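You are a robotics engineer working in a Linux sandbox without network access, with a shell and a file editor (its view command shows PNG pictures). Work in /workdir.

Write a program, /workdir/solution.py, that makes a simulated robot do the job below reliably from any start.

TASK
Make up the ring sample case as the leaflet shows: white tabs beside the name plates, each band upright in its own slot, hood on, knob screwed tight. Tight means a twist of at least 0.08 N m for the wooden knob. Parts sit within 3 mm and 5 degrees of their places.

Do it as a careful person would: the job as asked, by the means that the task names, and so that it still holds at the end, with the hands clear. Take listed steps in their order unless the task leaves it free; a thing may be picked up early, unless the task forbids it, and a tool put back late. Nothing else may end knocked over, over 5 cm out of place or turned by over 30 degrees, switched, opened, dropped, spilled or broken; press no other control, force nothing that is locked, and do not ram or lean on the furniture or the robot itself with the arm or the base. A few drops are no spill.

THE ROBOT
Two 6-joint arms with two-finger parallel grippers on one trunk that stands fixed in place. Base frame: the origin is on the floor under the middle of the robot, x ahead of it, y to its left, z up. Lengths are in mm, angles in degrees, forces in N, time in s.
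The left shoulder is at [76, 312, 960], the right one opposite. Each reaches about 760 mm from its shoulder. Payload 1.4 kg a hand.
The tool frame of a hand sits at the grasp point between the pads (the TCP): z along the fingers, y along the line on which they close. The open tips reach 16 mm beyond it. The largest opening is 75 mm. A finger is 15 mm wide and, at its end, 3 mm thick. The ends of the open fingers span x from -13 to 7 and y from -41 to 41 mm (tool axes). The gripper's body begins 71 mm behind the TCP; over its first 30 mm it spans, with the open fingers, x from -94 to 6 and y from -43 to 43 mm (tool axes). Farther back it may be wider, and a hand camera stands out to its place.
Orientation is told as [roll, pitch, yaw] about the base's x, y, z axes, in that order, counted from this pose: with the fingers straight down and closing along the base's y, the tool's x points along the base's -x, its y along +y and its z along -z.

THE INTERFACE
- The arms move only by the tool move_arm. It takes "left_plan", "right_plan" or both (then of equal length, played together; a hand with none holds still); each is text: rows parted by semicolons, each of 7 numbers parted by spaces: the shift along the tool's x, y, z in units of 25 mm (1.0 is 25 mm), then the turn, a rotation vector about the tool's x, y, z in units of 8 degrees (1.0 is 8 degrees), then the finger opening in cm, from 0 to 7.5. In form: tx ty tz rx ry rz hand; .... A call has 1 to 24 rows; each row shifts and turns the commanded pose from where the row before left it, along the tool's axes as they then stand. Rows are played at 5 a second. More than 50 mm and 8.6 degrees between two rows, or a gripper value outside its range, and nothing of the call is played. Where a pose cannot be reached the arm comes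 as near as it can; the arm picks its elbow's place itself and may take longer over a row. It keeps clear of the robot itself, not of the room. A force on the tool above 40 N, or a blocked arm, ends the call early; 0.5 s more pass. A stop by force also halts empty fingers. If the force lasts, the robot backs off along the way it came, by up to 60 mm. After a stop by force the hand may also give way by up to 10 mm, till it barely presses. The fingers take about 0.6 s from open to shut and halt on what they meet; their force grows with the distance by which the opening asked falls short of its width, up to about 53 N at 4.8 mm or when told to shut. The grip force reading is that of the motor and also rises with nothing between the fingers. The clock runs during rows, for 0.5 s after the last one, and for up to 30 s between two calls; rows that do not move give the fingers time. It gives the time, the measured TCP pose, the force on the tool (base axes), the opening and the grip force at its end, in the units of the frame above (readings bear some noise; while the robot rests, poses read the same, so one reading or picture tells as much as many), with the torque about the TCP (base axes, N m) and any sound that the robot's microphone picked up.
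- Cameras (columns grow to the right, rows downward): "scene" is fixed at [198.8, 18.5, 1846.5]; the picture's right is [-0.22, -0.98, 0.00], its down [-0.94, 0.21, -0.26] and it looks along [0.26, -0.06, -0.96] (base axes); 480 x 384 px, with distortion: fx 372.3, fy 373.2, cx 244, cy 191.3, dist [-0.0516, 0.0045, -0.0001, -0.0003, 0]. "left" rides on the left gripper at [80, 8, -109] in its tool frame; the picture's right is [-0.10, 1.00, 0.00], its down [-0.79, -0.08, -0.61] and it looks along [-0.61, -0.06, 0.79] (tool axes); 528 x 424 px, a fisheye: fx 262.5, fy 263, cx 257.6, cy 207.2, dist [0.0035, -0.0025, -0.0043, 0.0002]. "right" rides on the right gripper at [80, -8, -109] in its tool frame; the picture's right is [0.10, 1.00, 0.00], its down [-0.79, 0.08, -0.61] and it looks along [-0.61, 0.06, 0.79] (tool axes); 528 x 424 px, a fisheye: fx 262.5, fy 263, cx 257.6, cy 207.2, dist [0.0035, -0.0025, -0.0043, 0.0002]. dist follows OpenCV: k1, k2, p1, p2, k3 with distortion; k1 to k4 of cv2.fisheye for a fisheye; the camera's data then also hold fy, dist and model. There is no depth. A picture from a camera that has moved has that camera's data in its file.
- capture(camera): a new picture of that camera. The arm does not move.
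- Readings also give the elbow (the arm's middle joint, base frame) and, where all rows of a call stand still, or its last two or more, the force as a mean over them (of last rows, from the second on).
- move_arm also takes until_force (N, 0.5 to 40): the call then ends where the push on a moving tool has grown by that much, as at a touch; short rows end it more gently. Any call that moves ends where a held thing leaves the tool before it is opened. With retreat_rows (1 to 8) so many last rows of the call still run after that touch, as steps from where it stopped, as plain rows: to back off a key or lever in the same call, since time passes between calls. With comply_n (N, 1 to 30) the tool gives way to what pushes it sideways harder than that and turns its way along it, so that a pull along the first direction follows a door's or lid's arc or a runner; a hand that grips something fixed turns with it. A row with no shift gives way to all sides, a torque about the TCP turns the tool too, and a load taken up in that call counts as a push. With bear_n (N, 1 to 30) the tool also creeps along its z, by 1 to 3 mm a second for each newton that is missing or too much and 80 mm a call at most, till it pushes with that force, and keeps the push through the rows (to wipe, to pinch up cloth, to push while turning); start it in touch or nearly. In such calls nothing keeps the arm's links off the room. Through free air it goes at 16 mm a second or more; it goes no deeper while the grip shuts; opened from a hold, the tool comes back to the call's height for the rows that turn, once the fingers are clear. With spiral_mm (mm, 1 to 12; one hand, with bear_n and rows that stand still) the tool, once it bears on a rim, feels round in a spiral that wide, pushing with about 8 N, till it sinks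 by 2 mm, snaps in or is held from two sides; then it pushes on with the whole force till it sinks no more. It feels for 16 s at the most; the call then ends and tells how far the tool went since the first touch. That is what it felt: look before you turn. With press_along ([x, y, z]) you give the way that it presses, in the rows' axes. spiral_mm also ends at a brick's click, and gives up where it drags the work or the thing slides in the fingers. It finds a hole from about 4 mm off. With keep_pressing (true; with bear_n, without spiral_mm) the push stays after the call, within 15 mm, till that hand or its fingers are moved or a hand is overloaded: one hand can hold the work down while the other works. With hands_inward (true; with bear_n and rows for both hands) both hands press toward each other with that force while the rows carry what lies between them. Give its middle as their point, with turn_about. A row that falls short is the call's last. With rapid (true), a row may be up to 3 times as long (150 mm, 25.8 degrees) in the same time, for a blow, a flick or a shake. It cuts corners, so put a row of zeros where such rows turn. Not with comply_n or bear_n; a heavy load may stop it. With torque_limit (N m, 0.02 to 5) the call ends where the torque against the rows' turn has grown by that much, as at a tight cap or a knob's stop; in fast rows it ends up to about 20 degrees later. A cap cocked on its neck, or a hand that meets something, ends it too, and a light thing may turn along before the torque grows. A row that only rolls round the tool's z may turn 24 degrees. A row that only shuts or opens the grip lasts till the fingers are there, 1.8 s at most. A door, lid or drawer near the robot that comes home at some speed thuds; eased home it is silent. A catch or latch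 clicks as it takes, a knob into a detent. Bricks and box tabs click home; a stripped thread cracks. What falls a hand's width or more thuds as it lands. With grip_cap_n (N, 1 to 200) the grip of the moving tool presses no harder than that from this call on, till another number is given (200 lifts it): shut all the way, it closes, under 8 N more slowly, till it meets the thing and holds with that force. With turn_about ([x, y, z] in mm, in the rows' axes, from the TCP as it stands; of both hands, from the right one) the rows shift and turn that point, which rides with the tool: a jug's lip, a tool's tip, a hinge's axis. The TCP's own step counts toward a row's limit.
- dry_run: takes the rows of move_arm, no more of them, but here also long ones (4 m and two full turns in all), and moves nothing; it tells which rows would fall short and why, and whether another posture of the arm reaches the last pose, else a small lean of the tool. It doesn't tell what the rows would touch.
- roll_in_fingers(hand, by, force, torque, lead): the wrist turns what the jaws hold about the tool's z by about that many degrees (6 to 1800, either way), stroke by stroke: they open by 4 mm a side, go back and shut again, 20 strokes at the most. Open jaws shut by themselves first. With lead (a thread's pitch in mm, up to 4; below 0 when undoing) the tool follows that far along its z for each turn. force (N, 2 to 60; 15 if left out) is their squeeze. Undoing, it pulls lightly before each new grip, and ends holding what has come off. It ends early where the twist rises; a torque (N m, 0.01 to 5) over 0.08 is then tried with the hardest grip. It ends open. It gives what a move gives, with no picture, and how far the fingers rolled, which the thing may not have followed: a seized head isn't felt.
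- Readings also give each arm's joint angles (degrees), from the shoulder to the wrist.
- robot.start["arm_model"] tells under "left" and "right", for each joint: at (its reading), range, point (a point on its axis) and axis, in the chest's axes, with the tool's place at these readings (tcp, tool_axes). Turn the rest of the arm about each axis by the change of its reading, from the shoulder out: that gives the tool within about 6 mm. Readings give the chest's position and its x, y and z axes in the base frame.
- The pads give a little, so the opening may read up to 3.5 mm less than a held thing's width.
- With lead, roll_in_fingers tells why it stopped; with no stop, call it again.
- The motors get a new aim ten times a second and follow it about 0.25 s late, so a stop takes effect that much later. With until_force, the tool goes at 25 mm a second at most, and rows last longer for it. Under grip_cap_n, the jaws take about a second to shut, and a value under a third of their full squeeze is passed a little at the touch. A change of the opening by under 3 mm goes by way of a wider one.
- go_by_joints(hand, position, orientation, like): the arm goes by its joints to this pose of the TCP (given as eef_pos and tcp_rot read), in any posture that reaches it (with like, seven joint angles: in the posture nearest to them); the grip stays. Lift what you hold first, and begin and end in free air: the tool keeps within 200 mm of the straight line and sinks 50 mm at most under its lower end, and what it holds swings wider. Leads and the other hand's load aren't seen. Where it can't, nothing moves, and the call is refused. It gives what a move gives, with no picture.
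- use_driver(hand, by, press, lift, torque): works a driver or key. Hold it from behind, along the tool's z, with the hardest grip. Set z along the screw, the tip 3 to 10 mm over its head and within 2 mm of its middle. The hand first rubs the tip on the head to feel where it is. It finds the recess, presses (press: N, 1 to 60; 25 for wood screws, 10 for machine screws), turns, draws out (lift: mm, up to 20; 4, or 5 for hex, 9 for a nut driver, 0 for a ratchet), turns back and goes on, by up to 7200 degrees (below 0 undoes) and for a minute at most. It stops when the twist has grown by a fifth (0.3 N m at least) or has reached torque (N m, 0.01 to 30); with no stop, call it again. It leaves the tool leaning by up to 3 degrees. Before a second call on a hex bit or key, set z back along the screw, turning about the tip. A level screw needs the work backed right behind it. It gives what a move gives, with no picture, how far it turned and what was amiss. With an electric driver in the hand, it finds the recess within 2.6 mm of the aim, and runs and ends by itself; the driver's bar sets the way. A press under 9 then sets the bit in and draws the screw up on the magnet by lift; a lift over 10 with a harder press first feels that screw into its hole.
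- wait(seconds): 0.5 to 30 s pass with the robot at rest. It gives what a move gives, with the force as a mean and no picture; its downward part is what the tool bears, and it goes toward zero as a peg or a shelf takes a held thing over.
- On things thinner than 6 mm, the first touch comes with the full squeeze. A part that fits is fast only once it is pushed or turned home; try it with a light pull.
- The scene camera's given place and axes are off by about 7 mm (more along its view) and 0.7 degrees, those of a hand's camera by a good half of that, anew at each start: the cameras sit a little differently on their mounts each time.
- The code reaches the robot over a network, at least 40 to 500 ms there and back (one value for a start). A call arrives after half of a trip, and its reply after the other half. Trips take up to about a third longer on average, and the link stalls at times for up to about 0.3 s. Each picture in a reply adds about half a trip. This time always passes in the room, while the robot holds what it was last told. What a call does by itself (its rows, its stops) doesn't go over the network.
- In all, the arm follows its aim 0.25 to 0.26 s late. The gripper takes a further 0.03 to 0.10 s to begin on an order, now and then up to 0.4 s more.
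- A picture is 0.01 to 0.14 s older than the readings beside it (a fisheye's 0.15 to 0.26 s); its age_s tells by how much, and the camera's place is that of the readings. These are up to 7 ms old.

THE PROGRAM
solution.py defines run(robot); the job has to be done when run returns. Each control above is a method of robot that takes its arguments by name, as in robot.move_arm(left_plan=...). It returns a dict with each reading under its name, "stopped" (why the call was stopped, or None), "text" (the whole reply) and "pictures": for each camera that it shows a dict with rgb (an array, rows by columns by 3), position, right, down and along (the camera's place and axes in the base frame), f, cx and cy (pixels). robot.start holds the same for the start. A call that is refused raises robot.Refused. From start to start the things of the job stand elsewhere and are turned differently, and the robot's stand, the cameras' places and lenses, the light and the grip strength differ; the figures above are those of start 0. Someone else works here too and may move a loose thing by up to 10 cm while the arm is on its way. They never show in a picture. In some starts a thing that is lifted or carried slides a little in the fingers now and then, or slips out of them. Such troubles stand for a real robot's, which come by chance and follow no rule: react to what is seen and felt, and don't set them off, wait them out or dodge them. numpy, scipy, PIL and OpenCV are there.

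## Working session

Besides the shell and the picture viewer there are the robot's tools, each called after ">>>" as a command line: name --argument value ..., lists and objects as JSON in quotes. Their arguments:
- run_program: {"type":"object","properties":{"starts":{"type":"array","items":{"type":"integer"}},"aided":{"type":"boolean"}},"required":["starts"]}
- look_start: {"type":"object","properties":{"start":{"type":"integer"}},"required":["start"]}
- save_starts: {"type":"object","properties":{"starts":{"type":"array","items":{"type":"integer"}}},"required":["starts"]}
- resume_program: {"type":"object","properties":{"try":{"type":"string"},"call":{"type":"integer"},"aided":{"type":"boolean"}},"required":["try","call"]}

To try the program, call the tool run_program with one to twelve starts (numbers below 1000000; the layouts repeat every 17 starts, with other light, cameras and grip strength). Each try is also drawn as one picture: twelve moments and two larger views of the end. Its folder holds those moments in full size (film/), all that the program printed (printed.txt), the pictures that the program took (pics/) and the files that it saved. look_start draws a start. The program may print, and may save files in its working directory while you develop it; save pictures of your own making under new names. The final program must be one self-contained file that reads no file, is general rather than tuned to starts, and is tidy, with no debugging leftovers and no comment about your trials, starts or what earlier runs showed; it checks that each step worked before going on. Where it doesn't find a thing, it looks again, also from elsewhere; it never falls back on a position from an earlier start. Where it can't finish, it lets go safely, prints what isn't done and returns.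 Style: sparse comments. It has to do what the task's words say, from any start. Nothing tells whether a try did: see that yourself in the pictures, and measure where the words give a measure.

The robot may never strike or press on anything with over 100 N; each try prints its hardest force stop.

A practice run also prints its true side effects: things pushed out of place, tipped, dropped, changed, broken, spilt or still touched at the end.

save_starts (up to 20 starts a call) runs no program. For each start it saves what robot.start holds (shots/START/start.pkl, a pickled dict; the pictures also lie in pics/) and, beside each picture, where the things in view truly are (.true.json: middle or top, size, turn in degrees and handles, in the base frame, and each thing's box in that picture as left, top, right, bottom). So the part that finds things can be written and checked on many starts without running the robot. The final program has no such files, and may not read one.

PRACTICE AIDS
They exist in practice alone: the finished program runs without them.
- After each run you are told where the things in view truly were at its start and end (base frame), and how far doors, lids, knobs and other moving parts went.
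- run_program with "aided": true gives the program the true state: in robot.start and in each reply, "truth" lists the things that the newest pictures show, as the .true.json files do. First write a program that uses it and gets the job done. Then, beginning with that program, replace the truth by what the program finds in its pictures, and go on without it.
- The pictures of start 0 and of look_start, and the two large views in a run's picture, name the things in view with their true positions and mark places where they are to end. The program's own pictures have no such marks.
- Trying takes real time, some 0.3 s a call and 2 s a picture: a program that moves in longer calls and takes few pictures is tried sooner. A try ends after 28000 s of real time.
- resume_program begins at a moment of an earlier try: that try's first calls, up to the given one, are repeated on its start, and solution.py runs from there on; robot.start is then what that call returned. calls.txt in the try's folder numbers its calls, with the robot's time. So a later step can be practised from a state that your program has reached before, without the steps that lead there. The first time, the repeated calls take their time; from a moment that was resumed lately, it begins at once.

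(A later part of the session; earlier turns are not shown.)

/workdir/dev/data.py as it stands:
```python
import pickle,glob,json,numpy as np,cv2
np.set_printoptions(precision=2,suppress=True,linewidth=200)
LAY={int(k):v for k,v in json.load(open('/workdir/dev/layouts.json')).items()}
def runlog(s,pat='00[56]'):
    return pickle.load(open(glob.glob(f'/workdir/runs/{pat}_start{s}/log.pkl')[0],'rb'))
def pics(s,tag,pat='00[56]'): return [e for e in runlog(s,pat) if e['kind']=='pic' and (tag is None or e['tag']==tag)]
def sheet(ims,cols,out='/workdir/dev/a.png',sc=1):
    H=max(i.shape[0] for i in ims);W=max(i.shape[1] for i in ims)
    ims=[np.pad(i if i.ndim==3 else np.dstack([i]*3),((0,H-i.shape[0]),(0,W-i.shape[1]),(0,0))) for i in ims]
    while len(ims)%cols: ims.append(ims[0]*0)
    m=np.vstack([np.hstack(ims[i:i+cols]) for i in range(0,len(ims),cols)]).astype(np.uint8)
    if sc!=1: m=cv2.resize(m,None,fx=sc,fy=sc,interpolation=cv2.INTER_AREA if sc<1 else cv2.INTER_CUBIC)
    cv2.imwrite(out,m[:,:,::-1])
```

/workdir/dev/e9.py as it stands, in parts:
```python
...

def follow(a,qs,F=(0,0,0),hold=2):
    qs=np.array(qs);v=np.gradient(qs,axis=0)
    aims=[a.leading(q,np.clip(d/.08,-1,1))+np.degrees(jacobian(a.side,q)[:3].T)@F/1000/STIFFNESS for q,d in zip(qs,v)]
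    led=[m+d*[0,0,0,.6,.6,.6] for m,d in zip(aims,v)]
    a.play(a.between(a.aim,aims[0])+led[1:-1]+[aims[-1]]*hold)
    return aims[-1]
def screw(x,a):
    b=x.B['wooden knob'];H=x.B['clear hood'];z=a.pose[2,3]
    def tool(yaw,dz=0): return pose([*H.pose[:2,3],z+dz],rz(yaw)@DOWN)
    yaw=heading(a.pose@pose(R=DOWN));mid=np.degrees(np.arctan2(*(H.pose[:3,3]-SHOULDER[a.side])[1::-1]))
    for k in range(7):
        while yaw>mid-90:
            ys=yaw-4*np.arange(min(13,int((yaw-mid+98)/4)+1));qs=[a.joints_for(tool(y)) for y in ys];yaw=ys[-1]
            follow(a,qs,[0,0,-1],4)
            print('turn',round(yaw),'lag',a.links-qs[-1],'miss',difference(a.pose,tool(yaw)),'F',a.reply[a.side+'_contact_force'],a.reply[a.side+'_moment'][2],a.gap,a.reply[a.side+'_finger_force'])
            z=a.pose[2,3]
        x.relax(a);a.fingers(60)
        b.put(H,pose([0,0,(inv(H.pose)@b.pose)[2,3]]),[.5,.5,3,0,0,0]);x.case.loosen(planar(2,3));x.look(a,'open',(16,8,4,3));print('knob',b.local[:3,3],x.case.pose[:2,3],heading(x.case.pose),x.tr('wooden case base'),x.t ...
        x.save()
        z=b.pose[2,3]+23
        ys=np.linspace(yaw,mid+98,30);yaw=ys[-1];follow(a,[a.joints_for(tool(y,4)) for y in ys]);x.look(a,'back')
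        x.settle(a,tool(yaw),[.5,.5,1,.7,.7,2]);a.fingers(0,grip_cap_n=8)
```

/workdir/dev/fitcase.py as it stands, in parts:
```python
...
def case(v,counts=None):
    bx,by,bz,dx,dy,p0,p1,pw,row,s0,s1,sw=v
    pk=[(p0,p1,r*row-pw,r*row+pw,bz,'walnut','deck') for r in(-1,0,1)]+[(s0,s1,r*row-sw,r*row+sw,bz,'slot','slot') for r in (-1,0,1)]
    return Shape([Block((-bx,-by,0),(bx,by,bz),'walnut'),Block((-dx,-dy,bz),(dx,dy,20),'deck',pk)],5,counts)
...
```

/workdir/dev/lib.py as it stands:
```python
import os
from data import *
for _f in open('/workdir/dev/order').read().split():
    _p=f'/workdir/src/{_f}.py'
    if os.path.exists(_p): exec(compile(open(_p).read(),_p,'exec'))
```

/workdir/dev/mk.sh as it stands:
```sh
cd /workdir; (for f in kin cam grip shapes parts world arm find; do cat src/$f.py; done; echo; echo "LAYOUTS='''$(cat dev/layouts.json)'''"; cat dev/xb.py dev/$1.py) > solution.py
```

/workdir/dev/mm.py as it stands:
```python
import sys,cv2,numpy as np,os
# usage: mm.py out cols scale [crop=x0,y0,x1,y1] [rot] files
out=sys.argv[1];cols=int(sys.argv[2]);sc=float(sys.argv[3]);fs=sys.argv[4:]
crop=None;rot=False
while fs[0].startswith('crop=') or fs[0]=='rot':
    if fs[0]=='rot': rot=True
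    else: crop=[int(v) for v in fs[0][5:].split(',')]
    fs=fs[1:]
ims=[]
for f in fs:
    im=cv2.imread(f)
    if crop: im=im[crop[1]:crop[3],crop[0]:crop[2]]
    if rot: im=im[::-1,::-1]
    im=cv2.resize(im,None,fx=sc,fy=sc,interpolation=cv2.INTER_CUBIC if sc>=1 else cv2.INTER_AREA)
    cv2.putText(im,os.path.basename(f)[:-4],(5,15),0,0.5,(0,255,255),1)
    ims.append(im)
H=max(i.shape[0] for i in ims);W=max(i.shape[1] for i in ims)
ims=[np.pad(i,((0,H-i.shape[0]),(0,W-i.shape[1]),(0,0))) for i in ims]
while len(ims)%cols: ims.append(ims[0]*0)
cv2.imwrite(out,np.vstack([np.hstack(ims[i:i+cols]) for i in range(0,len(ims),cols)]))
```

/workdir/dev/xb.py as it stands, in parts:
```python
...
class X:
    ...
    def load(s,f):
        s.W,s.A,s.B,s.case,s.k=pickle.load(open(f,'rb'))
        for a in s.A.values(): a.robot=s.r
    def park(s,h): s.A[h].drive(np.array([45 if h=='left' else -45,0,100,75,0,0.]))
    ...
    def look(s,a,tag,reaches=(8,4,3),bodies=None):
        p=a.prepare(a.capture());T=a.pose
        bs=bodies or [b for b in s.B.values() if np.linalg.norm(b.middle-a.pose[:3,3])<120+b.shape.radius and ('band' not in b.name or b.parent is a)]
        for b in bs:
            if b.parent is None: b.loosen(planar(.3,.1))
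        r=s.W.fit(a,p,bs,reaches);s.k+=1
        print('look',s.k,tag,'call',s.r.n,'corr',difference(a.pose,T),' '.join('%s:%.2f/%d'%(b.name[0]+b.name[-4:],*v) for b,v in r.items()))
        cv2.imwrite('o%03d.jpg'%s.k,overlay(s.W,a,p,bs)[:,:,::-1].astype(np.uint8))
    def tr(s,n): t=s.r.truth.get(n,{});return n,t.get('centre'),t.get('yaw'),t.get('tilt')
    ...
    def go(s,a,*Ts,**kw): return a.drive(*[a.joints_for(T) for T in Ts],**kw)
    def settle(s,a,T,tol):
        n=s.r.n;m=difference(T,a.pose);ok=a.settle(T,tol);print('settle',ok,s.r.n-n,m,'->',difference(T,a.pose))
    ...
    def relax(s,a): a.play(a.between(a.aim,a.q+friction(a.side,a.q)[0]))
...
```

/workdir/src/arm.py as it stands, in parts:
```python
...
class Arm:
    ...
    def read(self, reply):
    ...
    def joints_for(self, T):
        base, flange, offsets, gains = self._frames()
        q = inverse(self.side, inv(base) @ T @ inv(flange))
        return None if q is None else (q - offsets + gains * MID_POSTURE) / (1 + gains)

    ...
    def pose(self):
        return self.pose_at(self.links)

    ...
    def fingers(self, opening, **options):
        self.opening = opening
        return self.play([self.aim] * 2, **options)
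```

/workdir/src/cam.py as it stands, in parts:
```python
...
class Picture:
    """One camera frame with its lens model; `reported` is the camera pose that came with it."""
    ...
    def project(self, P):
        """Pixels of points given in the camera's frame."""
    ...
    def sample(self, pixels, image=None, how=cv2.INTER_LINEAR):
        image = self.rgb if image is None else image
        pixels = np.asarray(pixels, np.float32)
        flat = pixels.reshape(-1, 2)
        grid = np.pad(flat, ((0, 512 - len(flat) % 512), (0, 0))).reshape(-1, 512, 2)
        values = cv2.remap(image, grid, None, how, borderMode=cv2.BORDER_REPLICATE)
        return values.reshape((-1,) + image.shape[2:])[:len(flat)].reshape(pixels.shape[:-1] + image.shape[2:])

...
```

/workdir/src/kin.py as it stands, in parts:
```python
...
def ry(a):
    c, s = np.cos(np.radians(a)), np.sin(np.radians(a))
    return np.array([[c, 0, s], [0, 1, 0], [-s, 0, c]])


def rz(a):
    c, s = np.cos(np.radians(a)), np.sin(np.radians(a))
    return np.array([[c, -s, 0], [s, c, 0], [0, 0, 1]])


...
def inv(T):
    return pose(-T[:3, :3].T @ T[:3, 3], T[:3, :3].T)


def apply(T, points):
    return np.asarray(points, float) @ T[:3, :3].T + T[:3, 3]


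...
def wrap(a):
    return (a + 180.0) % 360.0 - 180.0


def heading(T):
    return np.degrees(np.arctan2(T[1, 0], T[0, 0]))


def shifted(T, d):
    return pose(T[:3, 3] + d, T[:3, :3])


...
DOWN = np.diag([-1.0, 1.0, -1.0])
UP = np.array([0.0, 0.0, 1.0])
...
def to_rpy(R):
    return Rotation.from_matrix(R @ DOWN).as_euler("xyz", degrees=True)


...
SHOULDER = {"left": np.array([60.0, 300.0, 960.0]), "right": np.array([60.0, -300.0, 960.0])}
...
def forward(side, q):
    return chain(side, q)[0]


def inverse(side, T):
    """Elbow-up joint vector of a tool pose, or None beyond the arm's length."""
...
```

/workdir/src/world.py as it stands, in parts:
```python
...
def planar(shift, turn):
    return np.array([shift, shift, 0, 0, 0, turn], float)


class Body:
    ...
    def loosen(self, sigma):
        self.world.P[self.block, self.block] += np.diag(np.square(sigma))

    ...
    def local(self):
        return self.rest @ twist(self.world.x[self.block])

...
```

View /workdir/dev/a.png

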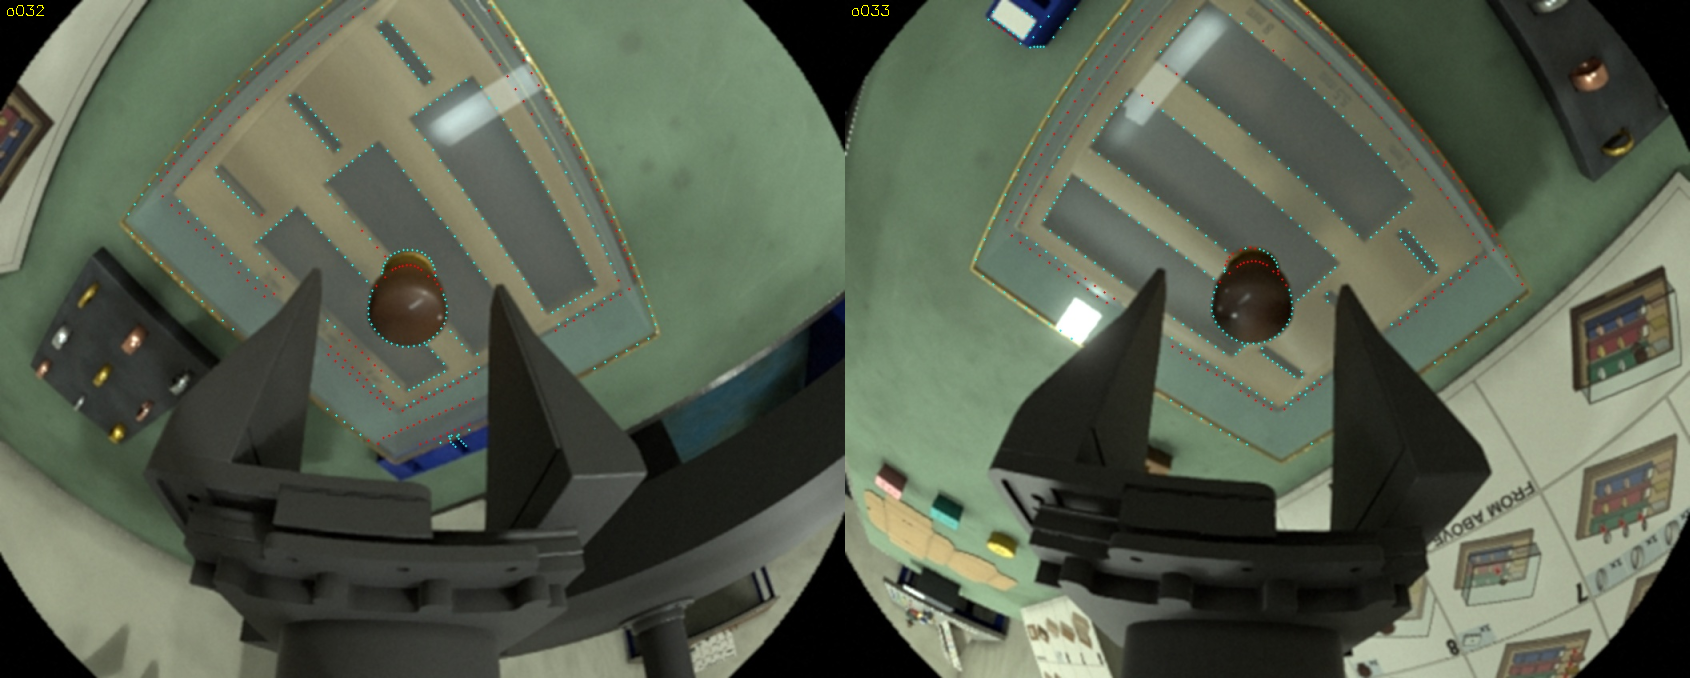

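>>> resume_program --try "014_start31" --call 189 --aided true

```text
start 31: the program ran to its end; ended at 725 s after 154 calls; force stops 0; side effects: sc knob is still touched; picture: runs/015_start31/film.png
truly, at the start (base frame, mm): wooden case base middle [401.0, -3.0, 750.0], turned -180.0 degrees; blue velvet bar middle [258.0, 62.0, 750.0], turned 88.0 degrees; rose gold name plate middle [480.0, -310.0, 760.0], turned -86.0 degrees; narrow rose gold band middle [415.0, 236.0, 756.0], turned -92.0 degrees; medium rose gold band middle [501.0, 290.0, 756.0], turned -92.0 degrees; wide rose gold band middle [455.0, 176.0, 756.0], turned -92.0 degrees; red velvet bar middle [249.0, 348.0, 750.0], turned -176.0 degrees; yellow gold name plate middle [472.0, -215.0, 760.0], turned -86.0 degrees; medium yellow gold band middle [457.0, 234.0, 756.0], turned -92.0 degrees; wide yellow gold band middle [417.0, 294.0, 756.0], turned -92.0 degrees; green velvet bar middle [317.0, 241.0, 750.0], turned -90.0 degrees; white gold name plate middle [476.0, -262.0, 760.0], turned -86.0 degrees; medium white gold band middle [413.0, 178.0, 756.0], turned -92.0 degrees; wide white gold band middle [499.0, 232.0, 756.0], turned -92.0 degrees; clear hood middle [293.0, -314.0, 768.0], turned -75.0 degrees; wooden knob middle [468.0, -140.0, 752.0], turned -146.0 degrees
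truly, at the end (base frame, mm): wooden case base middle [370.0, -39.0, 750.0], turned 180.0 degrees; blue velvet bar middle [256.0, 61.0, 750.0], turned 86.0 degrees; rose gold name plate middle [480.0, -310.0, 760.0], turned -86.0 degrees; narrow rose gold band middle [415.0, 236.0, 756.0], turned -92.0 degrees; medium rose gold band middle [501.0, 290.0, 756.0], turned -92.0 degrees; wide rose gold band middle [455.0, 176.0, 756.0], turned -92.0 degrees; red velvet bar middle [249.0, 348.0, 750.0], turned -176.0 degrees; yellow gold name plate middle [472.0, -215.0, 760.0], turned -86.0 degrees; narrow yellow gold band middle [497.0, 174.0, 756.0], turned -92.0 degrees; medium yellow gold band middle [457.0, 234.0, 756.0], turned -92.0 degrees; wide yellow gold band middle [417.0, 294.0, 756.0], turned -92.0 degrees; green velvet bar middle [317.0, 241.0, 750.0], turned -90.0 degrees; white gold name plate middle [476.0, -262.0, 760.0], turned -86.0 degrees; narrow white gold band middle [459.0, 292.0, 756.0], turned -92.0 degrees; medium white gold band middle [413.0, 178.0, 756.0], turned -92.0 degrees; wide white gold band middle [499.0, 232.0, 756.0], turned -92.0 degrees
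```

```bash
cd /workdir && grep -v "^look\|^settle" runs/015_start31/out.txt | cut -c1-200
```

```text
checkpoint 6
turn 91 lag [ 0.13  0.04 -0.25  0.07 -0.06 -0.08] miss [-0.03  1.13  0.72  0.06 -0.1   0.07] F [-4.1, -3.2, 1.8] 0.06 25.0 9.3
turn 43 lag [ 0.09  0.04 -0.06 -0.23 -0.05  0.01] miss [ 0.46  1.16 -0.29  0.13 -0.21  0.11] F [-7.1, -5.9, 1.7] 0.09 25.0 9.1
turn -5 lag [ 0.05  0.02 -0.04 -0.14 -0.1  -0.21] miss [ 0.53  0.67 -0.12  0.02 -0.19 -0.16] F [7.2, 5.3, 1.1] 0.04 25.0 9.3
turn -53 lag [ 0.12 -0.19  0.47 -0.76 -0.04 -0.14] miss [ 0.45  1.29 -0.56  0.24 -0.42 -0.02] F [5.5, 5.1, 1.5] 0.07 25.0 9.4
knob [ 0.43  0.74 51.38] [401.03  -1.12] -179.70166792257112 ('wooden case base', [401.0, -3.0, 750.0], -180.0, 0) ('wooden knob', None, None, None)
checkpoint 13
checkpoint 19
turn 91 lag [ 0.08  0.1  -0.19  0.11 -0.13 -0.09] miss [-0.1   0.59  0.16 -0.06 -0.01 -0.07] F [-7.9, -6.8, 2.1] 0.04 25.0 10.7
turn 43 lag [ 0.11  0.09 -0.16 -0.03 -0.18 -0.01] miss [ 0.24  0.72 -0.15 -0.06 -0.18  0.09] F [-4.5, -3.9, 2.4] 0.08 25.0 11.3
turn -5 lag [ 0.06 -0.24  0.46 -0.51  0.01 -0.06] miss [ 0.04  0.64 -0.23  0.18 -0.22 -0.  ] F [7.9, 5.4, 0.1] 0.08 25.0 11.4
turn -53 lag [ 0.12 -0.05  0.18 -0.19 -0.04 -0.36] miss [-0.4   0.73 -0.43 -0.   -0.07 -0.24] F [5.4, 5.1, 1.4] 0.04 25.0 10.8
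knob [ 0.09  0.4  50.8 ] [400.83  -1.13] -179.72530473699044 ('wooden case base', [401.0, -3.0, 750.0], -180.0, 0) ('wooden knob', None, None, None)
checkpoint 26
checkpoint 32
turn 91 lag [ 0.14  0.19 -0.24  0.13 -0.26 -0.13] miss [-0.2   0.31 -0.18 -0.25 -0.12  0.03] F [-5.0, -3.9, 1.2] 0.1 25.1 7.0
turn 43 lag [ 0.13  0.15 -0.23  0.06 -0.31 -0.29] miss [ 0.05  0.56 -0.27 -0.23 -0.21 -0.15] F [-8.0, -6.5, 1.5] 0.07 25.1 6.5
turn -5 lag [ 0.12 -0.42  0.76 -0.73 -0.35 -0.13] miss [ 0.24  0.2  -0.29 -0.04 -0.51 -0.01] F [7.1, 5.6, 1.3] 0.06 25.0 6.9
turn -53 lag [ 0.25 -0.47  0.97 -1.04 -0.43 -0.41] miss [-0.24  0.77 -0.89 -0.05 -0.68 -0.15] F [6.6, 4.8, 1.5] 0.09 25.1 6.7
knob [ 0.26  0.57 50.24] [400.79  -0.95] -179.67278005867462 ('wooden case base', [401.0, -3.0, 750.0], -180.0, 0) ('wooden knob', None, None, None)
checkpoint 39
checkpoint 45
turn 91 lag [ 0.19 -0.31  0.71 -0.75 -0.36 -0.02] miss [-0.22  0.42 -0.49 -0.06 -0.51  0.23] F [-5.1, -5.1, 1.9] 0.04 25.0 10.4
turn 43 lag [ 0.24 -0.31  0.6  -0.58 -0.46  0.47] miss [ 0.11  0.41 -0.19 -0.17 -0.51  0.72] F [-7.4, -5.9, 2.4] 0.2 25.0 9.8
turn -5 lag [ 0.19 -0.16  0.2  -0.31 -0.55  0.51] miss [ 0.48 -0.12 -0.02 -0.29 -0.53  0.7 ] F [6.2, 5.3, 1.6] 0.14 25.0 9.8
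turn -53 lag [ 0.27 -0.31  0.55 -0.74 -0.63  0.56] miss [-0.08  0.37 -0.45 -0.23 -0.76  0.84] F [5.4, 3.6, 2.0] 0.19 25.0 10.4
knob [ 0.22  0.51 49.98] [400.65  -1.13] -179.6675799857862 ('wooden case base', [401.0, -3.0, 750.0], -180.0, 0) ('wooden knob', None, None, None)
checkpoint 52
checkpoint 58
turn 91 lag [ 0.43  0.33 -0.36 -0.19 -0.41 -0.01] miss [-0.11  3.17 -0.96 -0.19 -0.49  0.45] F [-4.6, -3.2, 2.5] 0.13 25.3 7.1
turn 43 lag [ 0.17  0.06 -0.08 -0.78 -0.54 -0.06] miss [ 2.74  2.2  -0.74  0.1  -0.95  0.12] F [-6.8, -5.7, 1.6] 0.08 25.3 6.6
turn -5 lag [ 0.12  0.01  0.25 -0.76 -0.81  0.38] miss [ 2.36 -0.29 -1.81 -0.34 -0.88  0.5 ] F [7.5, 5.5, 2.0] 0.13 25.3 6.1
turn -53 lag [ 0.44 -0.12  0.66 -0.98 -0.73  0.23] miss [-0.6   1.26 -2.41 -0.34 -0.78  0.68] F [6.0, 3.9, 0.7] 0.12 25.3 5.9
knob [ 0.17  0.46 50.12] [400.32  -0.6 ] -179.63671085996282 ('wooden case base', [401.0, -3.0, 750.0], -180.0, 0) ('wooden knob', None, None, None)
checkpoint 65
checkpoint 71
turn 91 lag [ 0.45 -0.02  0.23 -0.58 -0.83  0.19] miss [ 0.14  2.1  -0.61 -0.37 -0.88  0.66] F [-6.5, -5.5, 2.1] 0.18 25.1 10.3
turn 43 lag [ 0.31 -0.21  0.32 -0.81 -0.94  0.21] miss [ 2.07  1.34 -0.17 -0.27 -1.13  0.52] F [-0.6, -1.1, 4.1] 0.14 25.0 9.7
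turn -5 lag [ 0.22 -0.53  0.85 -1.12 -1.07 -0.14] miss [ 2.13 -0.01 -0.35 -0.38 -1.27  0.07] F [8.0, 5.2, 1.4] 0.13 25.3 4.6
turn -53 lag [ 0.65 -0.21  0.95 -1.26 -1.04 -0.21] miss [-1.1   1.83 -3.27 -0.56 -1.01  0.44] F [6.2, 4.0, 0.5] 0.12 25.4 4.9
knob [ 0.14  0.35 50.03] [399.65  -0.54] -179.73556123561667 ('wooden case base', [401.0, -2.0, 750.0], -180.0, 0) ('wooden knob', None, None, None)
checkpoint 78
checkpoint 90
turn 91 lag [ 0.54 -0.17  0.56 -1.09 -1.03  0.17] miss [ 0.77  2.67 -0.86 -0.27 -1.22  0.74] F [-5.4, -3.7, 3.1] 0.15 25.1 9.5
turn 43 lag [ 0.32 -0.64  0.97 -1.94 -1.04  0.05] miss [ 4.17  3.02  0.03  0.27 -1.89  0.38] F [-7.1, -5.4, 2.6] 0.12 25.1 9.1
turn -5 lag [ 0.26 -0.17  0.48 -1.   -1.07  0.46] miss [ 2.26  0.1  -1.6  -0.44 -1.19  0.72] F [5.2, 3.5, 0.8] 0.16 25.1 8.5
turn -53 lag [ 0.56 -0.07  0.48 -0.99 -0.93  0.32] miss [-0.22  2.01 -2.2  -0.42 -1.    0.88] F [5.6, 4.9, 1.6] 0.21 25.3 9.6
knob [ 0.29  0.49 50.19] [399.62  -0.4 ] -179.71143535858477 ('wooden case base', [401.0, -2.0, 750.0], 180.0, 0) ('wooden knob', None, None, None)
checkpoint 97
checkpoint 109
   # 110 move_arm stopped in row 16 (right hand): the held thing left the tool; the commanded pose is now the measured one ['stopped in row 16 (right hand): the held thing left the tool; the commanded
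turn 91 lag [ 0.99  0.21  0.61 -3.61  1.27 -0.58] miss [-0.02 16.78 -6.23  2.84 -1.04  0.48] F [-1.4, -1.0, -0.7] -0.01 0.0 5.8
turn 43 lag [ 0.57  0.12 -0.8  -2.75  1.14 -0.25] miss [ 5.93 15.95  0.24  3.1  -1.81  0.39] F [-7.6, -2.3, 1.0] 0.05 0.0 5.7
turn -5 lag [ 0.24  0.17 -0.64 -3.01  0.65 -0.38] miss [ 9.83 12.54  0.16  2.61 -2.36 -0.08] F [8.2, 7.5, -1.0] 0.02 0.0 6.0
turn -53 lag [ 0.15  0.32 -0.61 -2.87 -0.62 -0.59] miss [12.52  8.15 -0.05  1.33 -2.92 -0.42] F [7.9, 5.3, -0.6] 0.08 0.0 6.0
knob [-0.92 -0.01 47.65] [392.27  -9.1 ] 179.83001635242417 ('wooden case base', [393.0, -9.0, 750.0], 180.0, 0) ('wooden knob', None, None, None)
checkpoint 116
checkpoint 128
turn 91 lag [-0.01  0.2   0.38 -0.15 -0.08  0.02] miss [-1.17 -1.51 -2.99 -0.38  0.23  0.02] F [-5.4, -4.5, 0.6] 0.04 0.0 0.1
turn 43 lag [ 0.1   0.2   0.38 -0.14 -0.19  0.26] miss [-1.38 -1.16 -2.94 -0.44  0.21  0.36] F [-7.7, -5.9, -0.9] 0.05 0.0 0.0
turn -5 lag [ 0.02  0.39 -0.35  0.64 -0.18  0.17] miss [-1.26 -1.53 -1.35 -0.56  0.44  0.19] F [6.8, 5.4, 0.0] 0.07 0.0 0.1
turn -53 lag [ 0.23  0.19 -0.27  0.71 -0.03  0.25] miss [-2.84  0.03 -0.34 -0.39  0.5   0.48] F [6.0, 3.8, 0.0] 0.04 0.0 0.1
knob [ 0.04  0.01 46.32] [396.01  -7.51] -175.83072853958873 ('wooden case base', [370.0, -38.0, 750.0], -180.0, 0) ('wooden knob', None, None, None)
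checkpoint 135
checkpoint 147
turn 91 lag [ 0.06  0.27  0.19  0.01 -0.17  0.21] miss [-1.23 -1.25 -2.54 -0.43  0.23  0.26] F [-6.7, -6.8, 0.6] 0.03 0.0 1.8
turn 43 lag [-0.09  0.5  -0.16  0.26 -0.14  0.11] miss [-0.4  -1.9  -2.92 -0.49  0.36  0.02] F [-7.9, -6.1, 0.1] 0.05 0.0 1.5
turn -5 lag [ 0.12  0.12 -0.03  0.17  0.17 -0.01] miss [-1.56  0.58 -0.6  -0.02  0.3   0.11] F [5.9, 6.1, 0.5] 0.08 0.0 2.0
turn -53 lag [ 0.25  0.12 -0.13  0.3   0.    0.2 ] miss [-2.07  0.97 -0.33 -0.16  0.24  0.45] F [5.5, 3.8, -0.9] 0.07 0.0 2.2
knob [ 0.24  0.07 49.  ] [398.34  -8.72] -176.73507203279743 ('wooden case base', [370.0, -39.0, 750.0], 180.0, 0) ('wooden knob', None, None, None)
checkpoint 154
```

```bash
cd /workdir && python - <<'E'
s=open('dev/e9.py').read()
body=s[s.index('def follow'):s.index('def screw')].replace('hold=2):','hold=2,**kw):').replace('[aims[-1]]*hold)','[aims[-1]]*hold,**kw)')
open('dev/e11.py','w').write(body+'''
def reset(x,a):
    T=forward(a.side,a.aim);a.read(x.r.go_by_joints(hand=a.side,position=T[:3,3].tolist(),orientation=to_rpy(T[:3,:3]).tolist(),like=a.reply[a.side+'_joint angles']))
def main(x):
    x.load('/workdir/runs/015_start31/ck52.pkl');a=x.A['right']
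    b=x.B['wooden knob'];H=x.B['clear hood'];z=a.pose[2,3]
    def tool(yaw,dz=0): return pose([*H.pose[:2,3],z+dz],rz(yaw)@DOWN)
    yaw=heading(a.pose@pose(R=DOWN));mid=np.degrees(np.arctan2(*(H.pose[:3,3]-SHOULDER[a.side])[1::-1]))
    x.go(a,tool(yaw,60));print(a.q-a.aim);t=a.reply['time'];reset(x,a);print(a.q-a.aim,a.reply['time']-t)
    x.go(a,tool(mid,60))
    for pi,back in ((-30,0),(-55,0),(-70,10),(30,0)):
        x.go(a,pose(b.middle,rz(mid)@ry(pi)@DOWN)@pose([10,0,-20-back]));x.look(a,'side',(12,6,3));pickle.dump((a.camera,b.pose,H.pose),open('side%d.pkl'%x.k,'wb'))
    x.go(a,tool(mid,60));yaw=mid
    for cap in (12,16,20,25,32,45,200):
        z=b.pose[2,3]+23;yaw=mid+20
        x.go(a,tool(yaw,4));x.look(a,'back')
        x.settle(a,tool(yaw),[.5,.5,1,.7,.7,2]);a.fingers(0,grip_cap_n=cap)
        ys=yaw-3*np.arange(10);qs=[a.joints_for(tool(y)) for y in ys];yaw=ys[-1]
        follow(a,qs,[0,0,0],4,**({'torque_limit':.12} if cap in (16,25) else {}))
        print('cap',cap,'lag',a.links-qs[-1],'F',a.reply[a.side+'_contact_force'],a.reply[a.side+'_moment'][2],a.gap,a.reply[a.side+'_finger_force'])
        print([x.r.wait(seconds=.5)['right_moment'][2] for _ in range(5)])
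        x.relax(a);a.fingers(60)
        x.case.loosen(planar(2,15));x.look(a,'open',(30,16,8,4,3));print('knob',b.local[:3,3],x.case.pose[:2,3],heading(x.case.pose),x.tr('wooden case base'))
        if abs(wrap(x.tr('wooden case base')[2]+180))>10: break
    x.go(a,shifted(a.pose,[0,0,80]));x.park('right')
    for rows,n in (('0.1049 0 0 0 0 0.1049 6;-0.0951 0 0 0 0 -0.0951 6',6),('0.10049 0 0 0 0 0 6;-0.09951 0 0 0 0 0 6',20),('0.1 0 0 0 0 0 6;-0.1 0 0 0 0 0 6',10),('0 0 0 0.10049 0 0 6;0 0 0 -0.09951 0 0 6',20)):
        for k in range(n+1):
            r=x.r.move_arm(right_plan=';'.join([rows]*12))
            if k in (0,n//2,n): print(k,r['right_eef_pos'],r['right_tcp_rot'])
''')
E
sh dev/mk.sh e11
```

```text
(no output)
```

>>> resume_program --try "015_start31" --call 241 --aided true

```text
start 31: the program ran to its end; ended at 502 s after 9 calls; force stops 0; side effects: none; picture: runs/016_start31/film.png
truly, at the start (base frame, mm): wooden case base middle [401.0, -3.0, 750.0], turned -180.0 degrees; blue velvet bar middle [258.0, 62.0, 750.0], turned 88.0 degrees; rose gold name plate middle [480.0, -310.0, 760.0], turned -86.0 degrees; narrow rose gold band middle [415.0, 236.0, 756.0], turned -92.0 degrees; medium rose gold band middle [501.0, 290.0, 756.0], turned -92.0 degrees; wide rose gold band middle [455.0, 176.0, 756.0], turned -92.0 degrees; red velvet bar middle [249.0, 348.0, 750.0], turned -176.0 degrees; yellow gold name plate middle [472.0, -215.0, 760.0], turned -86.0 degrees; medium yellow gold band middle [457.0, 234.0, 756.0], turned -92.0 degrees; wide yellow gold band middle [417.0, 294.0, 756.0], turned -92.0 degrees; green velvet bar middle [317.0, 241.0, 750.0], turned -90.0 degrees; white gold name plate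 middle [476.0, -262.0, 760.0], turned -86.0 degrees; medium white gold band middle [413.0, 178.0, 756.0], turned -92.0 degrees; wide white gold band middle [499.0, 232.0, 756.0], turned -92.0 degrees; clear hood middle [293.0, -314.0, 768.0], turned -75.0 degrees; wooden knob middle [468.0, -140.0, 752.0], turned -146.0 degrees
truly, at the end (base frame, mm): wooden case base middle [401.0, -3.0, 750.0], turned -180.0 degrees; blue velvet bar middle [258.0, 62.0, 750.0], turned 88.0 degrees; rose gold name plate middle [480.0, -310.0, 760.0], turned -86.0 degrees; narrow rose gold band middle [415.0, 236.0, 756.0], turned -92.0 degrees; medium rose gold band middle [501.0, 290.0, 756.0], turned -92.0 degrees; wide rose gold band middle [455.0, 176.0, 756.0], turned -92.0 degrees; red velvet bar middle [249.0, 348.0, 750.0], turned -176.0 degrees; yellow gold name plate middle [472.0, -215.0, 760.0], turned -86.0 degrees; narrow yellow gold band middle [497.0, 174.0, 756.0], turned -92.0 degrees; medium yellow gold band middle [457.0, 234.0, 756.0], turned -92.0 degrees; wide yellow gold band middle [417.0, 294.0, 756.0], turned -92.0 degrees; green velvet bar middle [317.0, 241.0, 750.0], turned -90.0 degrees; white gold name plate middle [476.0, -262.0, 760.0], turned -86.0 degrees; narrow white gold band middle [459.0, 292.0, 756.0], turned -92.0 degrees; medium white gold band middle [413.0, 178.0, 756.0], turned -92.0 degrees; wide white gold band middle [499.0, 232.0, 756.0], turned -92.0 degrees
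```

```bash
cd /workdir && grep -v "^look" runs/016_start31/out.txt | cut -c1-260
```

```text
[ 0.35 -0.32  1.69 -1.82 -0.55 -0.66]
[ 0.34 -0.33  1.59 -1.28 -0.55 -0.55] 0.7999999999999545
Traceback (most recent call last):
  File "solution.py", line 987, in run
    try: main(X(robot))
         ~~~~^^^^^^^^^^
  File "solution.py", line 1007, in main
    x.go(a,pose(b.middle,rz(mid)@ry(pi)@DOWN)@pose([10,0,-20-back]));x.look(a,'side',(12,6,3));pickle.dump((a.camera,b.pose,H.pose),open('side%d.pkl'%x.k,'wb'))
    ~~~~^^^^^^^^^^^^^^^^^^^^^^^^^^^^^^^^^^^^^^^^^^^^^^^^^^^^^^^^^^^^
  File "solution.py", line 973, in go
    def go(s,a,*Ts,**kw): return a.drive(*[a.joints_for(T) for T in Ts],**kw)
                                 ~~~~~~~^^^^^^^^^^^^^^^^^^^^^^^^^^^^^^^^^^^^^
  File "solution.py", line 801, in drive
    sense = np.clip((posture - q) / 0.08, -1, 1)
                     ~~~~~~~~^~~
TypeError: unsupported operand type(s) for -: 'NoneType' and 'float'
```

```bash
cd /workdir && python - <<'E'
s=open('dev/e11.py').read()
s=s.replace("((-30,0),(-55,0),(-70,10),(30,0))","((-30,0),(30,0),(45,0))").replace("x.go(a,pose(b.middle,rz(mid)@ry(pi)@DOWN)@pose([10,0,-20-back]));","T=pose(b.middle,rz(mid+90)@ry(pi)@DOWN)@pose([10,0,-30-back])\n        if a.joints_for(T) is None: continue\n        x.go(a,T);print('miss',a.links-a.joints_for(T));")
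s=s.replace("x.go(a,tool(mid,60))\n","x.go(a,tool(mid,60));print('miss',a.links-a.joints_for(tool(mid,60)))\n")
s=s.replace("(-30,0),(30,0),(45,0)","(-25,0),(-45,0)")
open('dev/e11.py','w').write(s)
E
sh dev/mk.sh e11
```

```text
(no output)
```

>>> resume_program --try "015_start31" --call 241 --aided true

```text
start 31: the program ran to its end; ended at 640 s after 107 calls; force stops 0; side effects: none; picture: runs/017_start31/film.png
truly, at the start (base frame, mm): wooden case base middle [401.0, -3.0, 750.0], turned -180.0 degrees; blue velvet bar middle [258.0, 62.0, 750.0], turned 88.0 degrees; rose gold name plate middle [480.0, -310.0, 760.0], turned -86.0 degrees; narrow rose gold band middle [415.0, 236.0, 756.0], turned -92.0 degrees; medium rose gold band middle [501.0, 290.0, 756.0], turned -92.0 degrees; wide rose gold band middle [455.0, 176.0, 756.0], turned -92.0 degrees; red velvet bar middle [249.0, 348.0, 750.0], turned -176.0 degrees; yellow gold name plate middle [472.0, -215.0, 760.0], turned -86.0 degrees; medium yellow gold band middle [457.0, 234.0, 756.0], turned -92.0 degrees; wide yellow gold band middle [417.0, 294.0, 756.0], turned -92.0 degrees; green velvet bar middle [317.0, 241.0, 750.0], turned -90.0 degrees; white gold name plate middle [476.0, -262.0, 760.0], turned -86.0 degrees; medium white gold band middle [413.0, 178.0, 756.0], turned -92.0 degrees; wide white gold band middle [499.0, 232.0, 756.0], turned -92.0 degrees; clear hood middle [293.0, -314.0, 768.0], turned -75.0 degrees; wooden knob middle [468.0, -140.0, 752.0], turned -146.0 degrees
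truly, at the end (base frame, mm): wooden case base middle [401.0, -2.0, 750.0], turned 160.0 degrees; blue velvet bar middle [258.0, 62.0, 750.0], turned 88.0 degrees; rose gold name plate middle [480.0, -310.0, 760.0], turned -86.0 degrees; narrow rose gold band middle [415.0, 236.0, 756.0], turned -92.0 degrees; medium rose gold band middle [501.0, 290.0, 756.0], turned -92.0 degrees; wide rose gold band middle [455.0, 176.0, 756.0], turned -92.0 degrees; red velvet bar middle [249.0, 348.0, 750.0], turned -176.0 degrees; yellow gold name plate middle [472.0, -215.0, 760.0], turned -86.0 degrees; narrow yellow gold band middle [497.0, 174.0, 756.0], turned -92.0 degrees; medium yellow gold band middle [457.0, 234.0, 756.0], turned -92.0 degrees; wide yellow gold band middle [417.0, 294.0, 756.0], turned -92.0 degrees; green velvet bar middle [317.0, 241.0, 750.0], turned -90.0 degrees; white gold name plate middle [476.0, -262.0, 760.0], turned -86.0 degrees; narrow white gold band middle [459.0, 292.0, 756.0], turned -92.0 degrees; medium white gold band middle [413.0, 178.0, 756.0], turned -92.0 degrees; wide white gold band middle [499.0, 232.0, 756.0], turned -92.0 degrees
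```

```bash
cd /workdir && grep -v "^look" runs/017_start31/out.txt | cut -c1-260
```

```text
[ 0.39 -0.38  1.69 -1.78 -0.63 -0.67]
[ 0.34 -0.33  1.08 -0.82 -0.56 -0.55] 0.7999999999999545
miss [-0.07 -0.02  0.23 -0.22  0.15 -0.05]
miss [ 0.08 -0.26  0.4  -0.44 -0.13 -0.39]
miss [-0.23 -0.28  0.44 -0.48 -0.04 -0.35]
settle True 3 [ 0.38  0.18 -3.37  0.08 -0.08  0.11] -> [ 0.05 -0.13 -0.67  0.11 -0.15 -0.27]
cap 12 lag [ 0.16 -0.03  0.15 -0.31 -0.02  1.47] F [8.8, 7.2, -0.4] 0.28 24.8 14.2
[0.29, 0.31, 0.32, 0.29, 0.32]
knob [-0.11  0.68 50.35] [400.69  -1.59] -179.8266486172484 ('wooden case base', [401.0, -3.0, 750.0], -180.0, 0)
settle True 2 [ 0.72 -1.2  -3.99 -0.2  -0.02  0.1 ] -> [-0.27 -0.22  0.11  0.16 -0.04 -0.38]
   # 29 move_arm stopped in row 4 (right hand): the torque grew by the amount asked; the commanded pose is now the measured one ['stopped in row 4 (right hand): the torque grew by the amount asked; the commanded pose is now the measured one']
cap 16 lag [ 2.32 -0.3   1.06 -0.41 -0.25 21.81] F [-0.7, -0.2, -0.2] -0.1 25.0 14.8
[-0.12, -0.11, -0.13, -0.13, -0.12]
knob [-0.11  0.66 50.36] [401.3   -2.24] -179.8045732344556 ('wooden case base', [401.0, -3.0, 750.0], -180.0, 0)
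settle True 8 [-2.85  0.02 -4.18 -0.24  0.04 -1.3 ] -> [-0.62 -0.26 -1.45  0.05 -0.29 -1.35]
cap 20 lag [ 0.32 -0.28 -0.01 -0.6   0.18  2.8 ] F [8.6, 7.2, 0.8] 0.27 24.6 16.7
[0.29, 0.34, 0.29, 0.29, 0.26]
knob [-0.08  0.6  50.34] [400.87  -1.49] -179.72502781493566 ('wooden case base', [401.0, -3.0, 750.0], -180.0, 0)
settle False 8 [-1.12 -0.57 -3.74 -0.09  0.01 -1.38] -> [-1.37  0.93 -0.15  0.48 -0.14 -1.6 ]
   # 69 move_arm stopped in row 4 (right hand): the torque grew by the amount asked; the commanded pose is now the measured one ['stopped in row 4 (right hand): the torque grew by the amount asked; the commanded pose is now the measured one']
cap 25 lag [ 2.11 -0.1   0.13 -0.07 -0.06 20.38] F [-1.4, -1.3, -0.3] -0.03 24.6 21.3
[-0.09, -0.07, -0.09, -0.06, -0.05]
knob [-0.08  0.58 50.35] [400.75  -1.57] -179.8635169007898 ('wooden case base', [402.0, -3.0, 750.0], -180.0, 0)
settle True 3 [-0.28  0.21 -4.94 -0.05  0.01 -0.95] -> [-0.19 -0.2   0.2   0.04 -0.13 -0.76]
cap 32 lag [ 0.4  -0.17  0.3  -0.48 -0.22  3.51] F [1.8, 1.7, 0.4] 0.49 24.3 30.9
[0.47, 0.38, 0.4, 0.38, 0.39]
knob [-0.1   0.57 50.37] [400.61  -1.92] 179.59147223926746 ('wooden case base', [401.0, -3.0, 750.0], 179.0, 0)
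settle True 3 [-0.27  0.08 -3.15  0.14 -0.07 -0.91] -> [-0.42 -0.18  0.7   0.2  -0.17 -0.42]
cap 45 lag [ 0.49  0.34 -0.55  0.15 -0.02  3.55] F [0.6, 0.4, -1.5] 0.52 24.5 42.1
[0.46, 0.46, 0.38, 0.41, 0.39]
knob [-0.1   0.54 50.36] [400.78  -0.97] 160.24585716128016 ('wooden case base', [401.0, -2.0, 750.0], 160.0, 0)
Traceback (most recent call last):
  File "solution.py", line 987, in run
    try: main(X(robot))
         ~~~~^^^^^^^^^^
  File "solution.py", line 1022, in main
    x.go(a,shifted(a.pose,[0,0,80]));x.park('right')
    ~~~~^^^^^^^^^^^^^^^^^^^^^^^^^^^^
  File "solution.py", line 973, in go
    def go(s,a,*Ts,**kw): return a.drive(*[a.joints_for(T) for T in Ts],**kw)
                                 ~~~~~~~^^^^^^^^^^^^^^^^^^^^^^^^^^^^^^^^^^^^^
  File "solution.py", line 801, in drive
    sense = np.clip((posture - q) / 0.08, -1, 1)
                     ~~~~~~~~^~~
TypeError: unsupported operand type(s) for -: 'NoneType' and 'float'
```

```bash
cd /workdir && grep "^look" runs/017_start31/out.txt | cut -c1-200; ls runs/017_start31 | tr '\n' ' '; cd dev; python -c "
from lib import *
print(inverse('right',pose([401,-2,905],rz(34)@DOWN)))
print(inverse('right',pose([401,-2,885],rz(41)@DOWN)))
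"; cd ..; python dev/mm.py dev/a.png 3 0.6 runs/017_start31/o042.jpg runs/017_start31/o043.jpg runs/017_start31/o055.jpg
```

```text
look 42 side call 5 corr [ 0.7  -0.08  0.03  0.14 -0.15  0.08] wbase:0.60/402 chood:0.76/152 wknob:0.43/41
look 43 side call 7 corr [ 1.26 -0.14 -0.65  0.17 -0.29 -0.02] wbase:0.43/436 chood:0.52/159 wknob:0.10/44
look 44 back call 10 corr [-0.3  -0.1  -0.53 -0.11 -0.03  0.09] wbase:0.44/373 chood:0.66/96 wknob:0.48/38 b bar:0.88/154
look 45 open call 23 corr [-0.07  0.17  0.2  -0.08 -0.05  0.02] wbase:0.46/354 chood:0.66/88 wknob:0.52/42 b bar:0.87/153
look 46 back call 25 corr [-0.23  0.17 -0.19 -0.07  0.05  0.07] wbase:0.48/374 chood:0.59/98 wknob:0.44/35 b bar:0.89/154
look 47 open call 37 corr [-0.89  1.31  0.08  0.06 -0.05  0.13] wbase:0.46/367 chood:0.64/93 wknob:0.43/39 b bar:0.88/154
look 48 back call 39 corr [ 0.29 -0.57 -0.13 -0.09  0.   -0.1 ] wbase:0.46/371 chood:0.63/98 wknob:0.43/38 b bar:0.89/154
look 49 open call 57 corr [ 0.6  -0.82  0.11 -0.17 -0.13 -0.07] wbase:0.47/351 chood:0.73/92 wknob:0.49/41 b bar:0.88/154
look 50 back call 59 corr [ 0.35  0.65  0.54  0.08 -0.07  0.  ] wbase:0.45/373 chood:0.71/96 wknob:0.49/40 b bar:0.88/154
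look 51 open call 77 corr [ 0.53 -0.79 -0.05 -0.05  0.   -0.06] wbase:0.48/365 chood:0.63/94 wknob:0.39/34 b bar:0.89/154
look 52 back call 79 corr [-0.25  0.46 -0.35  0.01  0.01  0.05] wbase:0.48/370 chood:0.62/98 wknob:0.48/40 b bar:0.90/154
look 53 open call 92 corr [-0.    0.35  0.18 -0.01 -0.08  0.  ] wbase:0.48/354 chood:0.64/90 wknob:0.49/41 b bar:0.89/159
look 54 back call 94 corr [-0.44  0.08 -0.06 -0.08  0.08  0.05] wbase:0.45/373 chood:0.69/97 wknob:0.46/39 b bar:0.88/154
look 55 open call 107 corr [ 0.1  -0.   -0.09 -0.01 -0.09 -0.02] wbase:0.48/367 chood:0.64/93 wknob:0.46/37 b bar:0.89/158
calls.txt film film.png o042.jpg o043.jpg o044.jpg o045.jpg o046.jpg o047.jpg o048.jpg o049.jpg o050.jpg o051.jpg o052.jpg o053.jpg o054.jpg o055.jpg out.txt pics printed.txt side42.pkl side43.pkl solution.py [40.52 61.01 29.62 89.38 -0.   -6.52]
[41.14 59.02 38.04 82.94 -0.   -0.14]
```

```bash
cd /workdir/dev && python feas.py
```

```text
0 [467.   6.] -86 [>lr] l-10 l0 | r-35 r-20 r-10 | l0 l-30 l-10 l-5 l-10 l-20 l-15 l-20 l-30 [502, 509] knob [677, 520]
1 [486. -14.] -80 [l>lr] r-10 l-10 | [r>lr] r5 r-5 | l0 l-10 l-20 l-25 l-20 l-30 l-20 l-30 l-40 [529, 513] knob [685, 512]
2 [279.   8.] 178 l0 l0 l0 | r0 r0 r0 | l0 l0 l0 l0 l0 l0 l0 l0 l0 [365, 378] knob [507, 483]
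3 [498. -17.] 1 l-15 l-20 l-30 | r-5 r0 r0 | l-25 [>lr] l-50 [>lr] l-25 l25 l0 l5 [>lr] [541, 521] knob [672, 533]
4 [474.  16.] 180 [l>lr] l0 l0 | r-20 r-25 r-35 | l0 [>lr] l0 [>lr] l25 l0 l-30 l-10 [>lr] [502, 521] knob [595, 398]
5 [351.  24.] 156 l0 l-5 l0 | r0 r0 r0 | l0 l0 l0 l0 l0 l0 l0 l0 l0 [401, 435] knob None
6 [360. 136.] 178 l0 l0 l15 | r-15 r-30 r-45 | l0 l0 l0 l0 l0 l0 l0 l0 l0 [342, 529] knob [528, 549]
7 [306.  49.] -102 l0 l0 l0 | r-10 r-5 r0 | l0 l0 l0 l0 l0 l0 l0 l0 l0 [351, 427] knob None
8 [395. 105.] 74 l0 l0 l0 | r0 r0 r-5 | l0 l0 l0 l0 l0 l0 l0 l0 l0 [388, 526] knob [562, 585]
9 [393. -49.] -167 l0 l0 l5 | r0 r0 r-5 | l0 l0 l0 l-35 l0 l0 l-15 l-10 l-25 [482, 417] knob [604, 634]
10 [408.  -3.] 162 r15 l0 l0 | [>lr] [>lr] [>lr] | l0 [>lr] l0 l15 l0 l0 l0 l0 l10 [461, 458] knob [692, 471]
11 [417.  71.] -99 l0 l0 l0 | r-30 r-25 r-20 | l0 l0 l0 l5 l0 l0 l0 l0 [l>lr] [424, 515] knob [544, 622]
12 [440. -23.] 164 r0 l0 l0 | r0 r-10 r-20 | l0 l0 l0 l0 l0 l0 l0 l0 l0 [499, 470] knob None
13 [438. -14.] -89 l-15 [l>lr] l0 | r-20 r-10 r0 | l0 l0 l-5 l0 l-5 l-15 l-10 l-15 l-25 [491, 474] knob [611, 424]
14 [401.  -3.] -180 l0 l0 l0 | r0 r-5 r-15 | l0 l0 l0 l0 l0 l0 l-5 l0 l0 [456, 452] knob [600, 438]
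15 [359. -68.] 146 l0 l0 r0 | r0 r0 r0 | l0 l0 l0 l0 l0 l0 l0 l0 l0 [474, 378] knob [688, 401]
16 [451.  38.] -6 [l>lr] l-5 l-10 | r-10 r0 r0 | l0 l-5 l5 l0 l0 l0 l0 l0 l0 [471, 517] knob [597, 438]
```

View /workdir/dev/a.png

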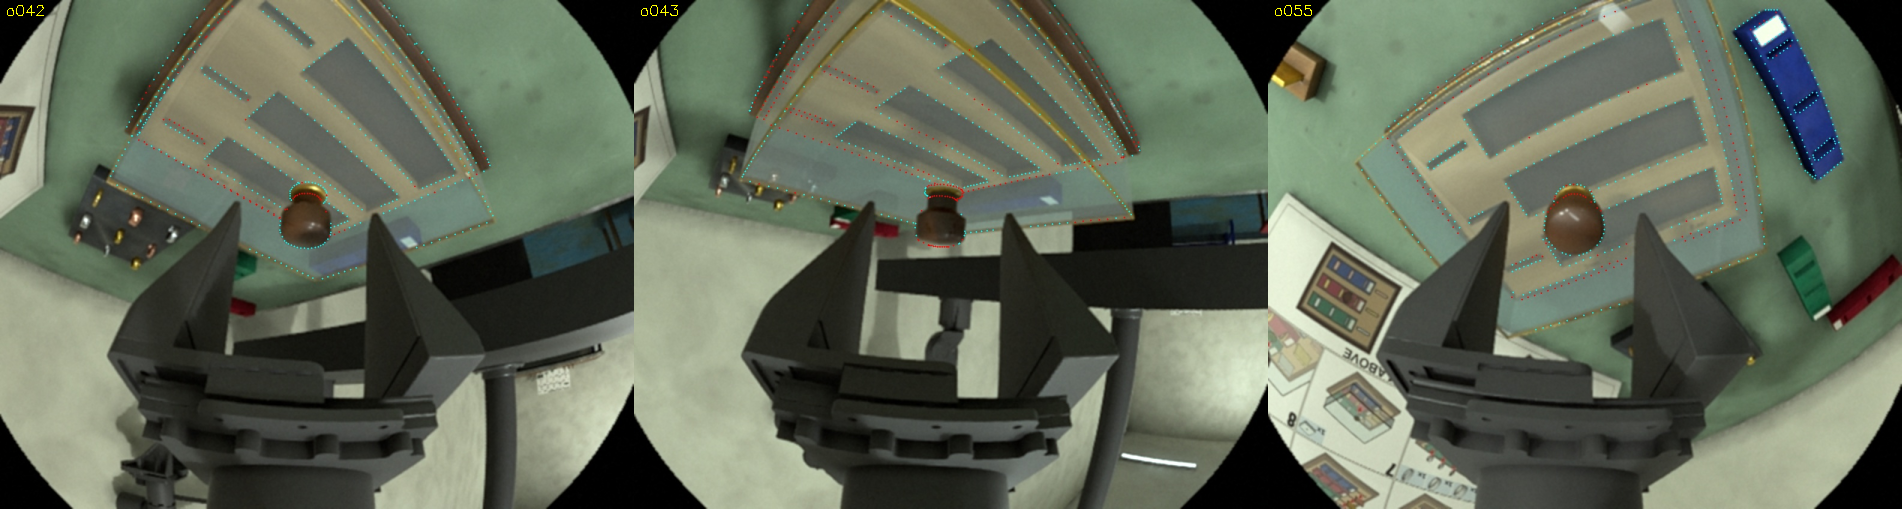

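```bash
cd /workdir/dev && ls ../runs/017_start31/pics | head -8; cat > k2.py <<'E'
from lib import *
from PIL import Image
fs=sorted(glob.glob('../runs/017_start31/pics/*right.png'));print(fs[:4],len(fs))
ims=[]
for k,f in ((42,fs[-14]),(43,fs[-13])):
    d=json.load(open(f[:-4]+'.json'));d['rgb']=np.array(Image.open(f).convert('RGB'));p=Picture(d)
    cam,K,H=pickle.load(open(f'../runs/017_start31/side{k}.pkl','rb'))
    v=H[:3,3]-cam[:3,3];u=np.cross(v,UP);u/=np.linalg.norm(u);print(np.degrees(np.arctan2(cam[2,3]-K[2,3]-12,np.hypot(*v[:2]))),H[2,3])
    r,z=np.meshgrid(np.arange(-20,20,1/16),np.arange(80,38,-1/16))
    im=p.sample(p.project(apply(inv(cam),H[:3,3]+r[...,None]*u+z[...,None]*UP)),how=cv2.INTER_CUBIC)*1.5
    im=np.clip(im,0,255);im[::80,::4]=255;im[::4,::80]=255;ims.append(im)
sheet(ims,2)
for s in LAY:
    for n in ('clear hood','wooden knob'):
        if n in LAY[s] and s<3: print(LAY[s][n])
E
python k2.py
```

```text
290_right.json
290_right.png
295_right.json
295_right.png
297_right.json
297_right.png
300_right.json
300_right.png
['../runs/017_start31/pics/290_right.png', '../runs/017_start31/pics/295_right.png', '../runs/017_start31/pics/297_right.png', '../runs/017_start31/pics/300_right.png'] 15
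32.89315528249085 753.010539724119
12.662779265804593 753.0211516547549
{'name': 'clear hood', 'centre': [430.0, -240.0, 768.0], 'size': [186.0, 156.0, 57.0], 'yaw': -104.0, 'tilt': 0, 'foot_top_z': [740.0, 797.0]}
{'name': 'wooden knob', 'centre': [560.0, -156.0, 752.0], 'size': [26.0, 26.0, 24.0], 'yaw': -70.0, 'tilt': 0, 'foot_top_z': [740.0, 764.0]}
{'name': 'clear hood', 'centre': [388.0, -296.0, 768.0], 'size': [186.0, 156.0, 57.0], 'yaw': -74.0, 'tilt': 0, 'foot_top_z': [740.0, 797.0]}
{'name': 'wooden knob', 'centre': [556.0, -173.0, 752.0], 'size': [26.0, 26.0, 24.0], 'yaw': 130.0, 'tilt': 0, 'foot_top_z': [740.0, 764.0]}
{'name': 'clear hood', 'centre': [264.0, -227.0, 768.0], 'size': [186.0, 156.0, 57.0], 'yaw': -82.0, 'tilt': 0, 'foot_top_z': [740.0, 797.0]}
{'name': 'wooden knob', 'centre': [453.0, -20.0, 752.0], 'size': [26.0, 26.0, 24.0], 'yaw': -72.0, 'tilt': 0, 'foot_top_z': [740.0, 764.0]}
```

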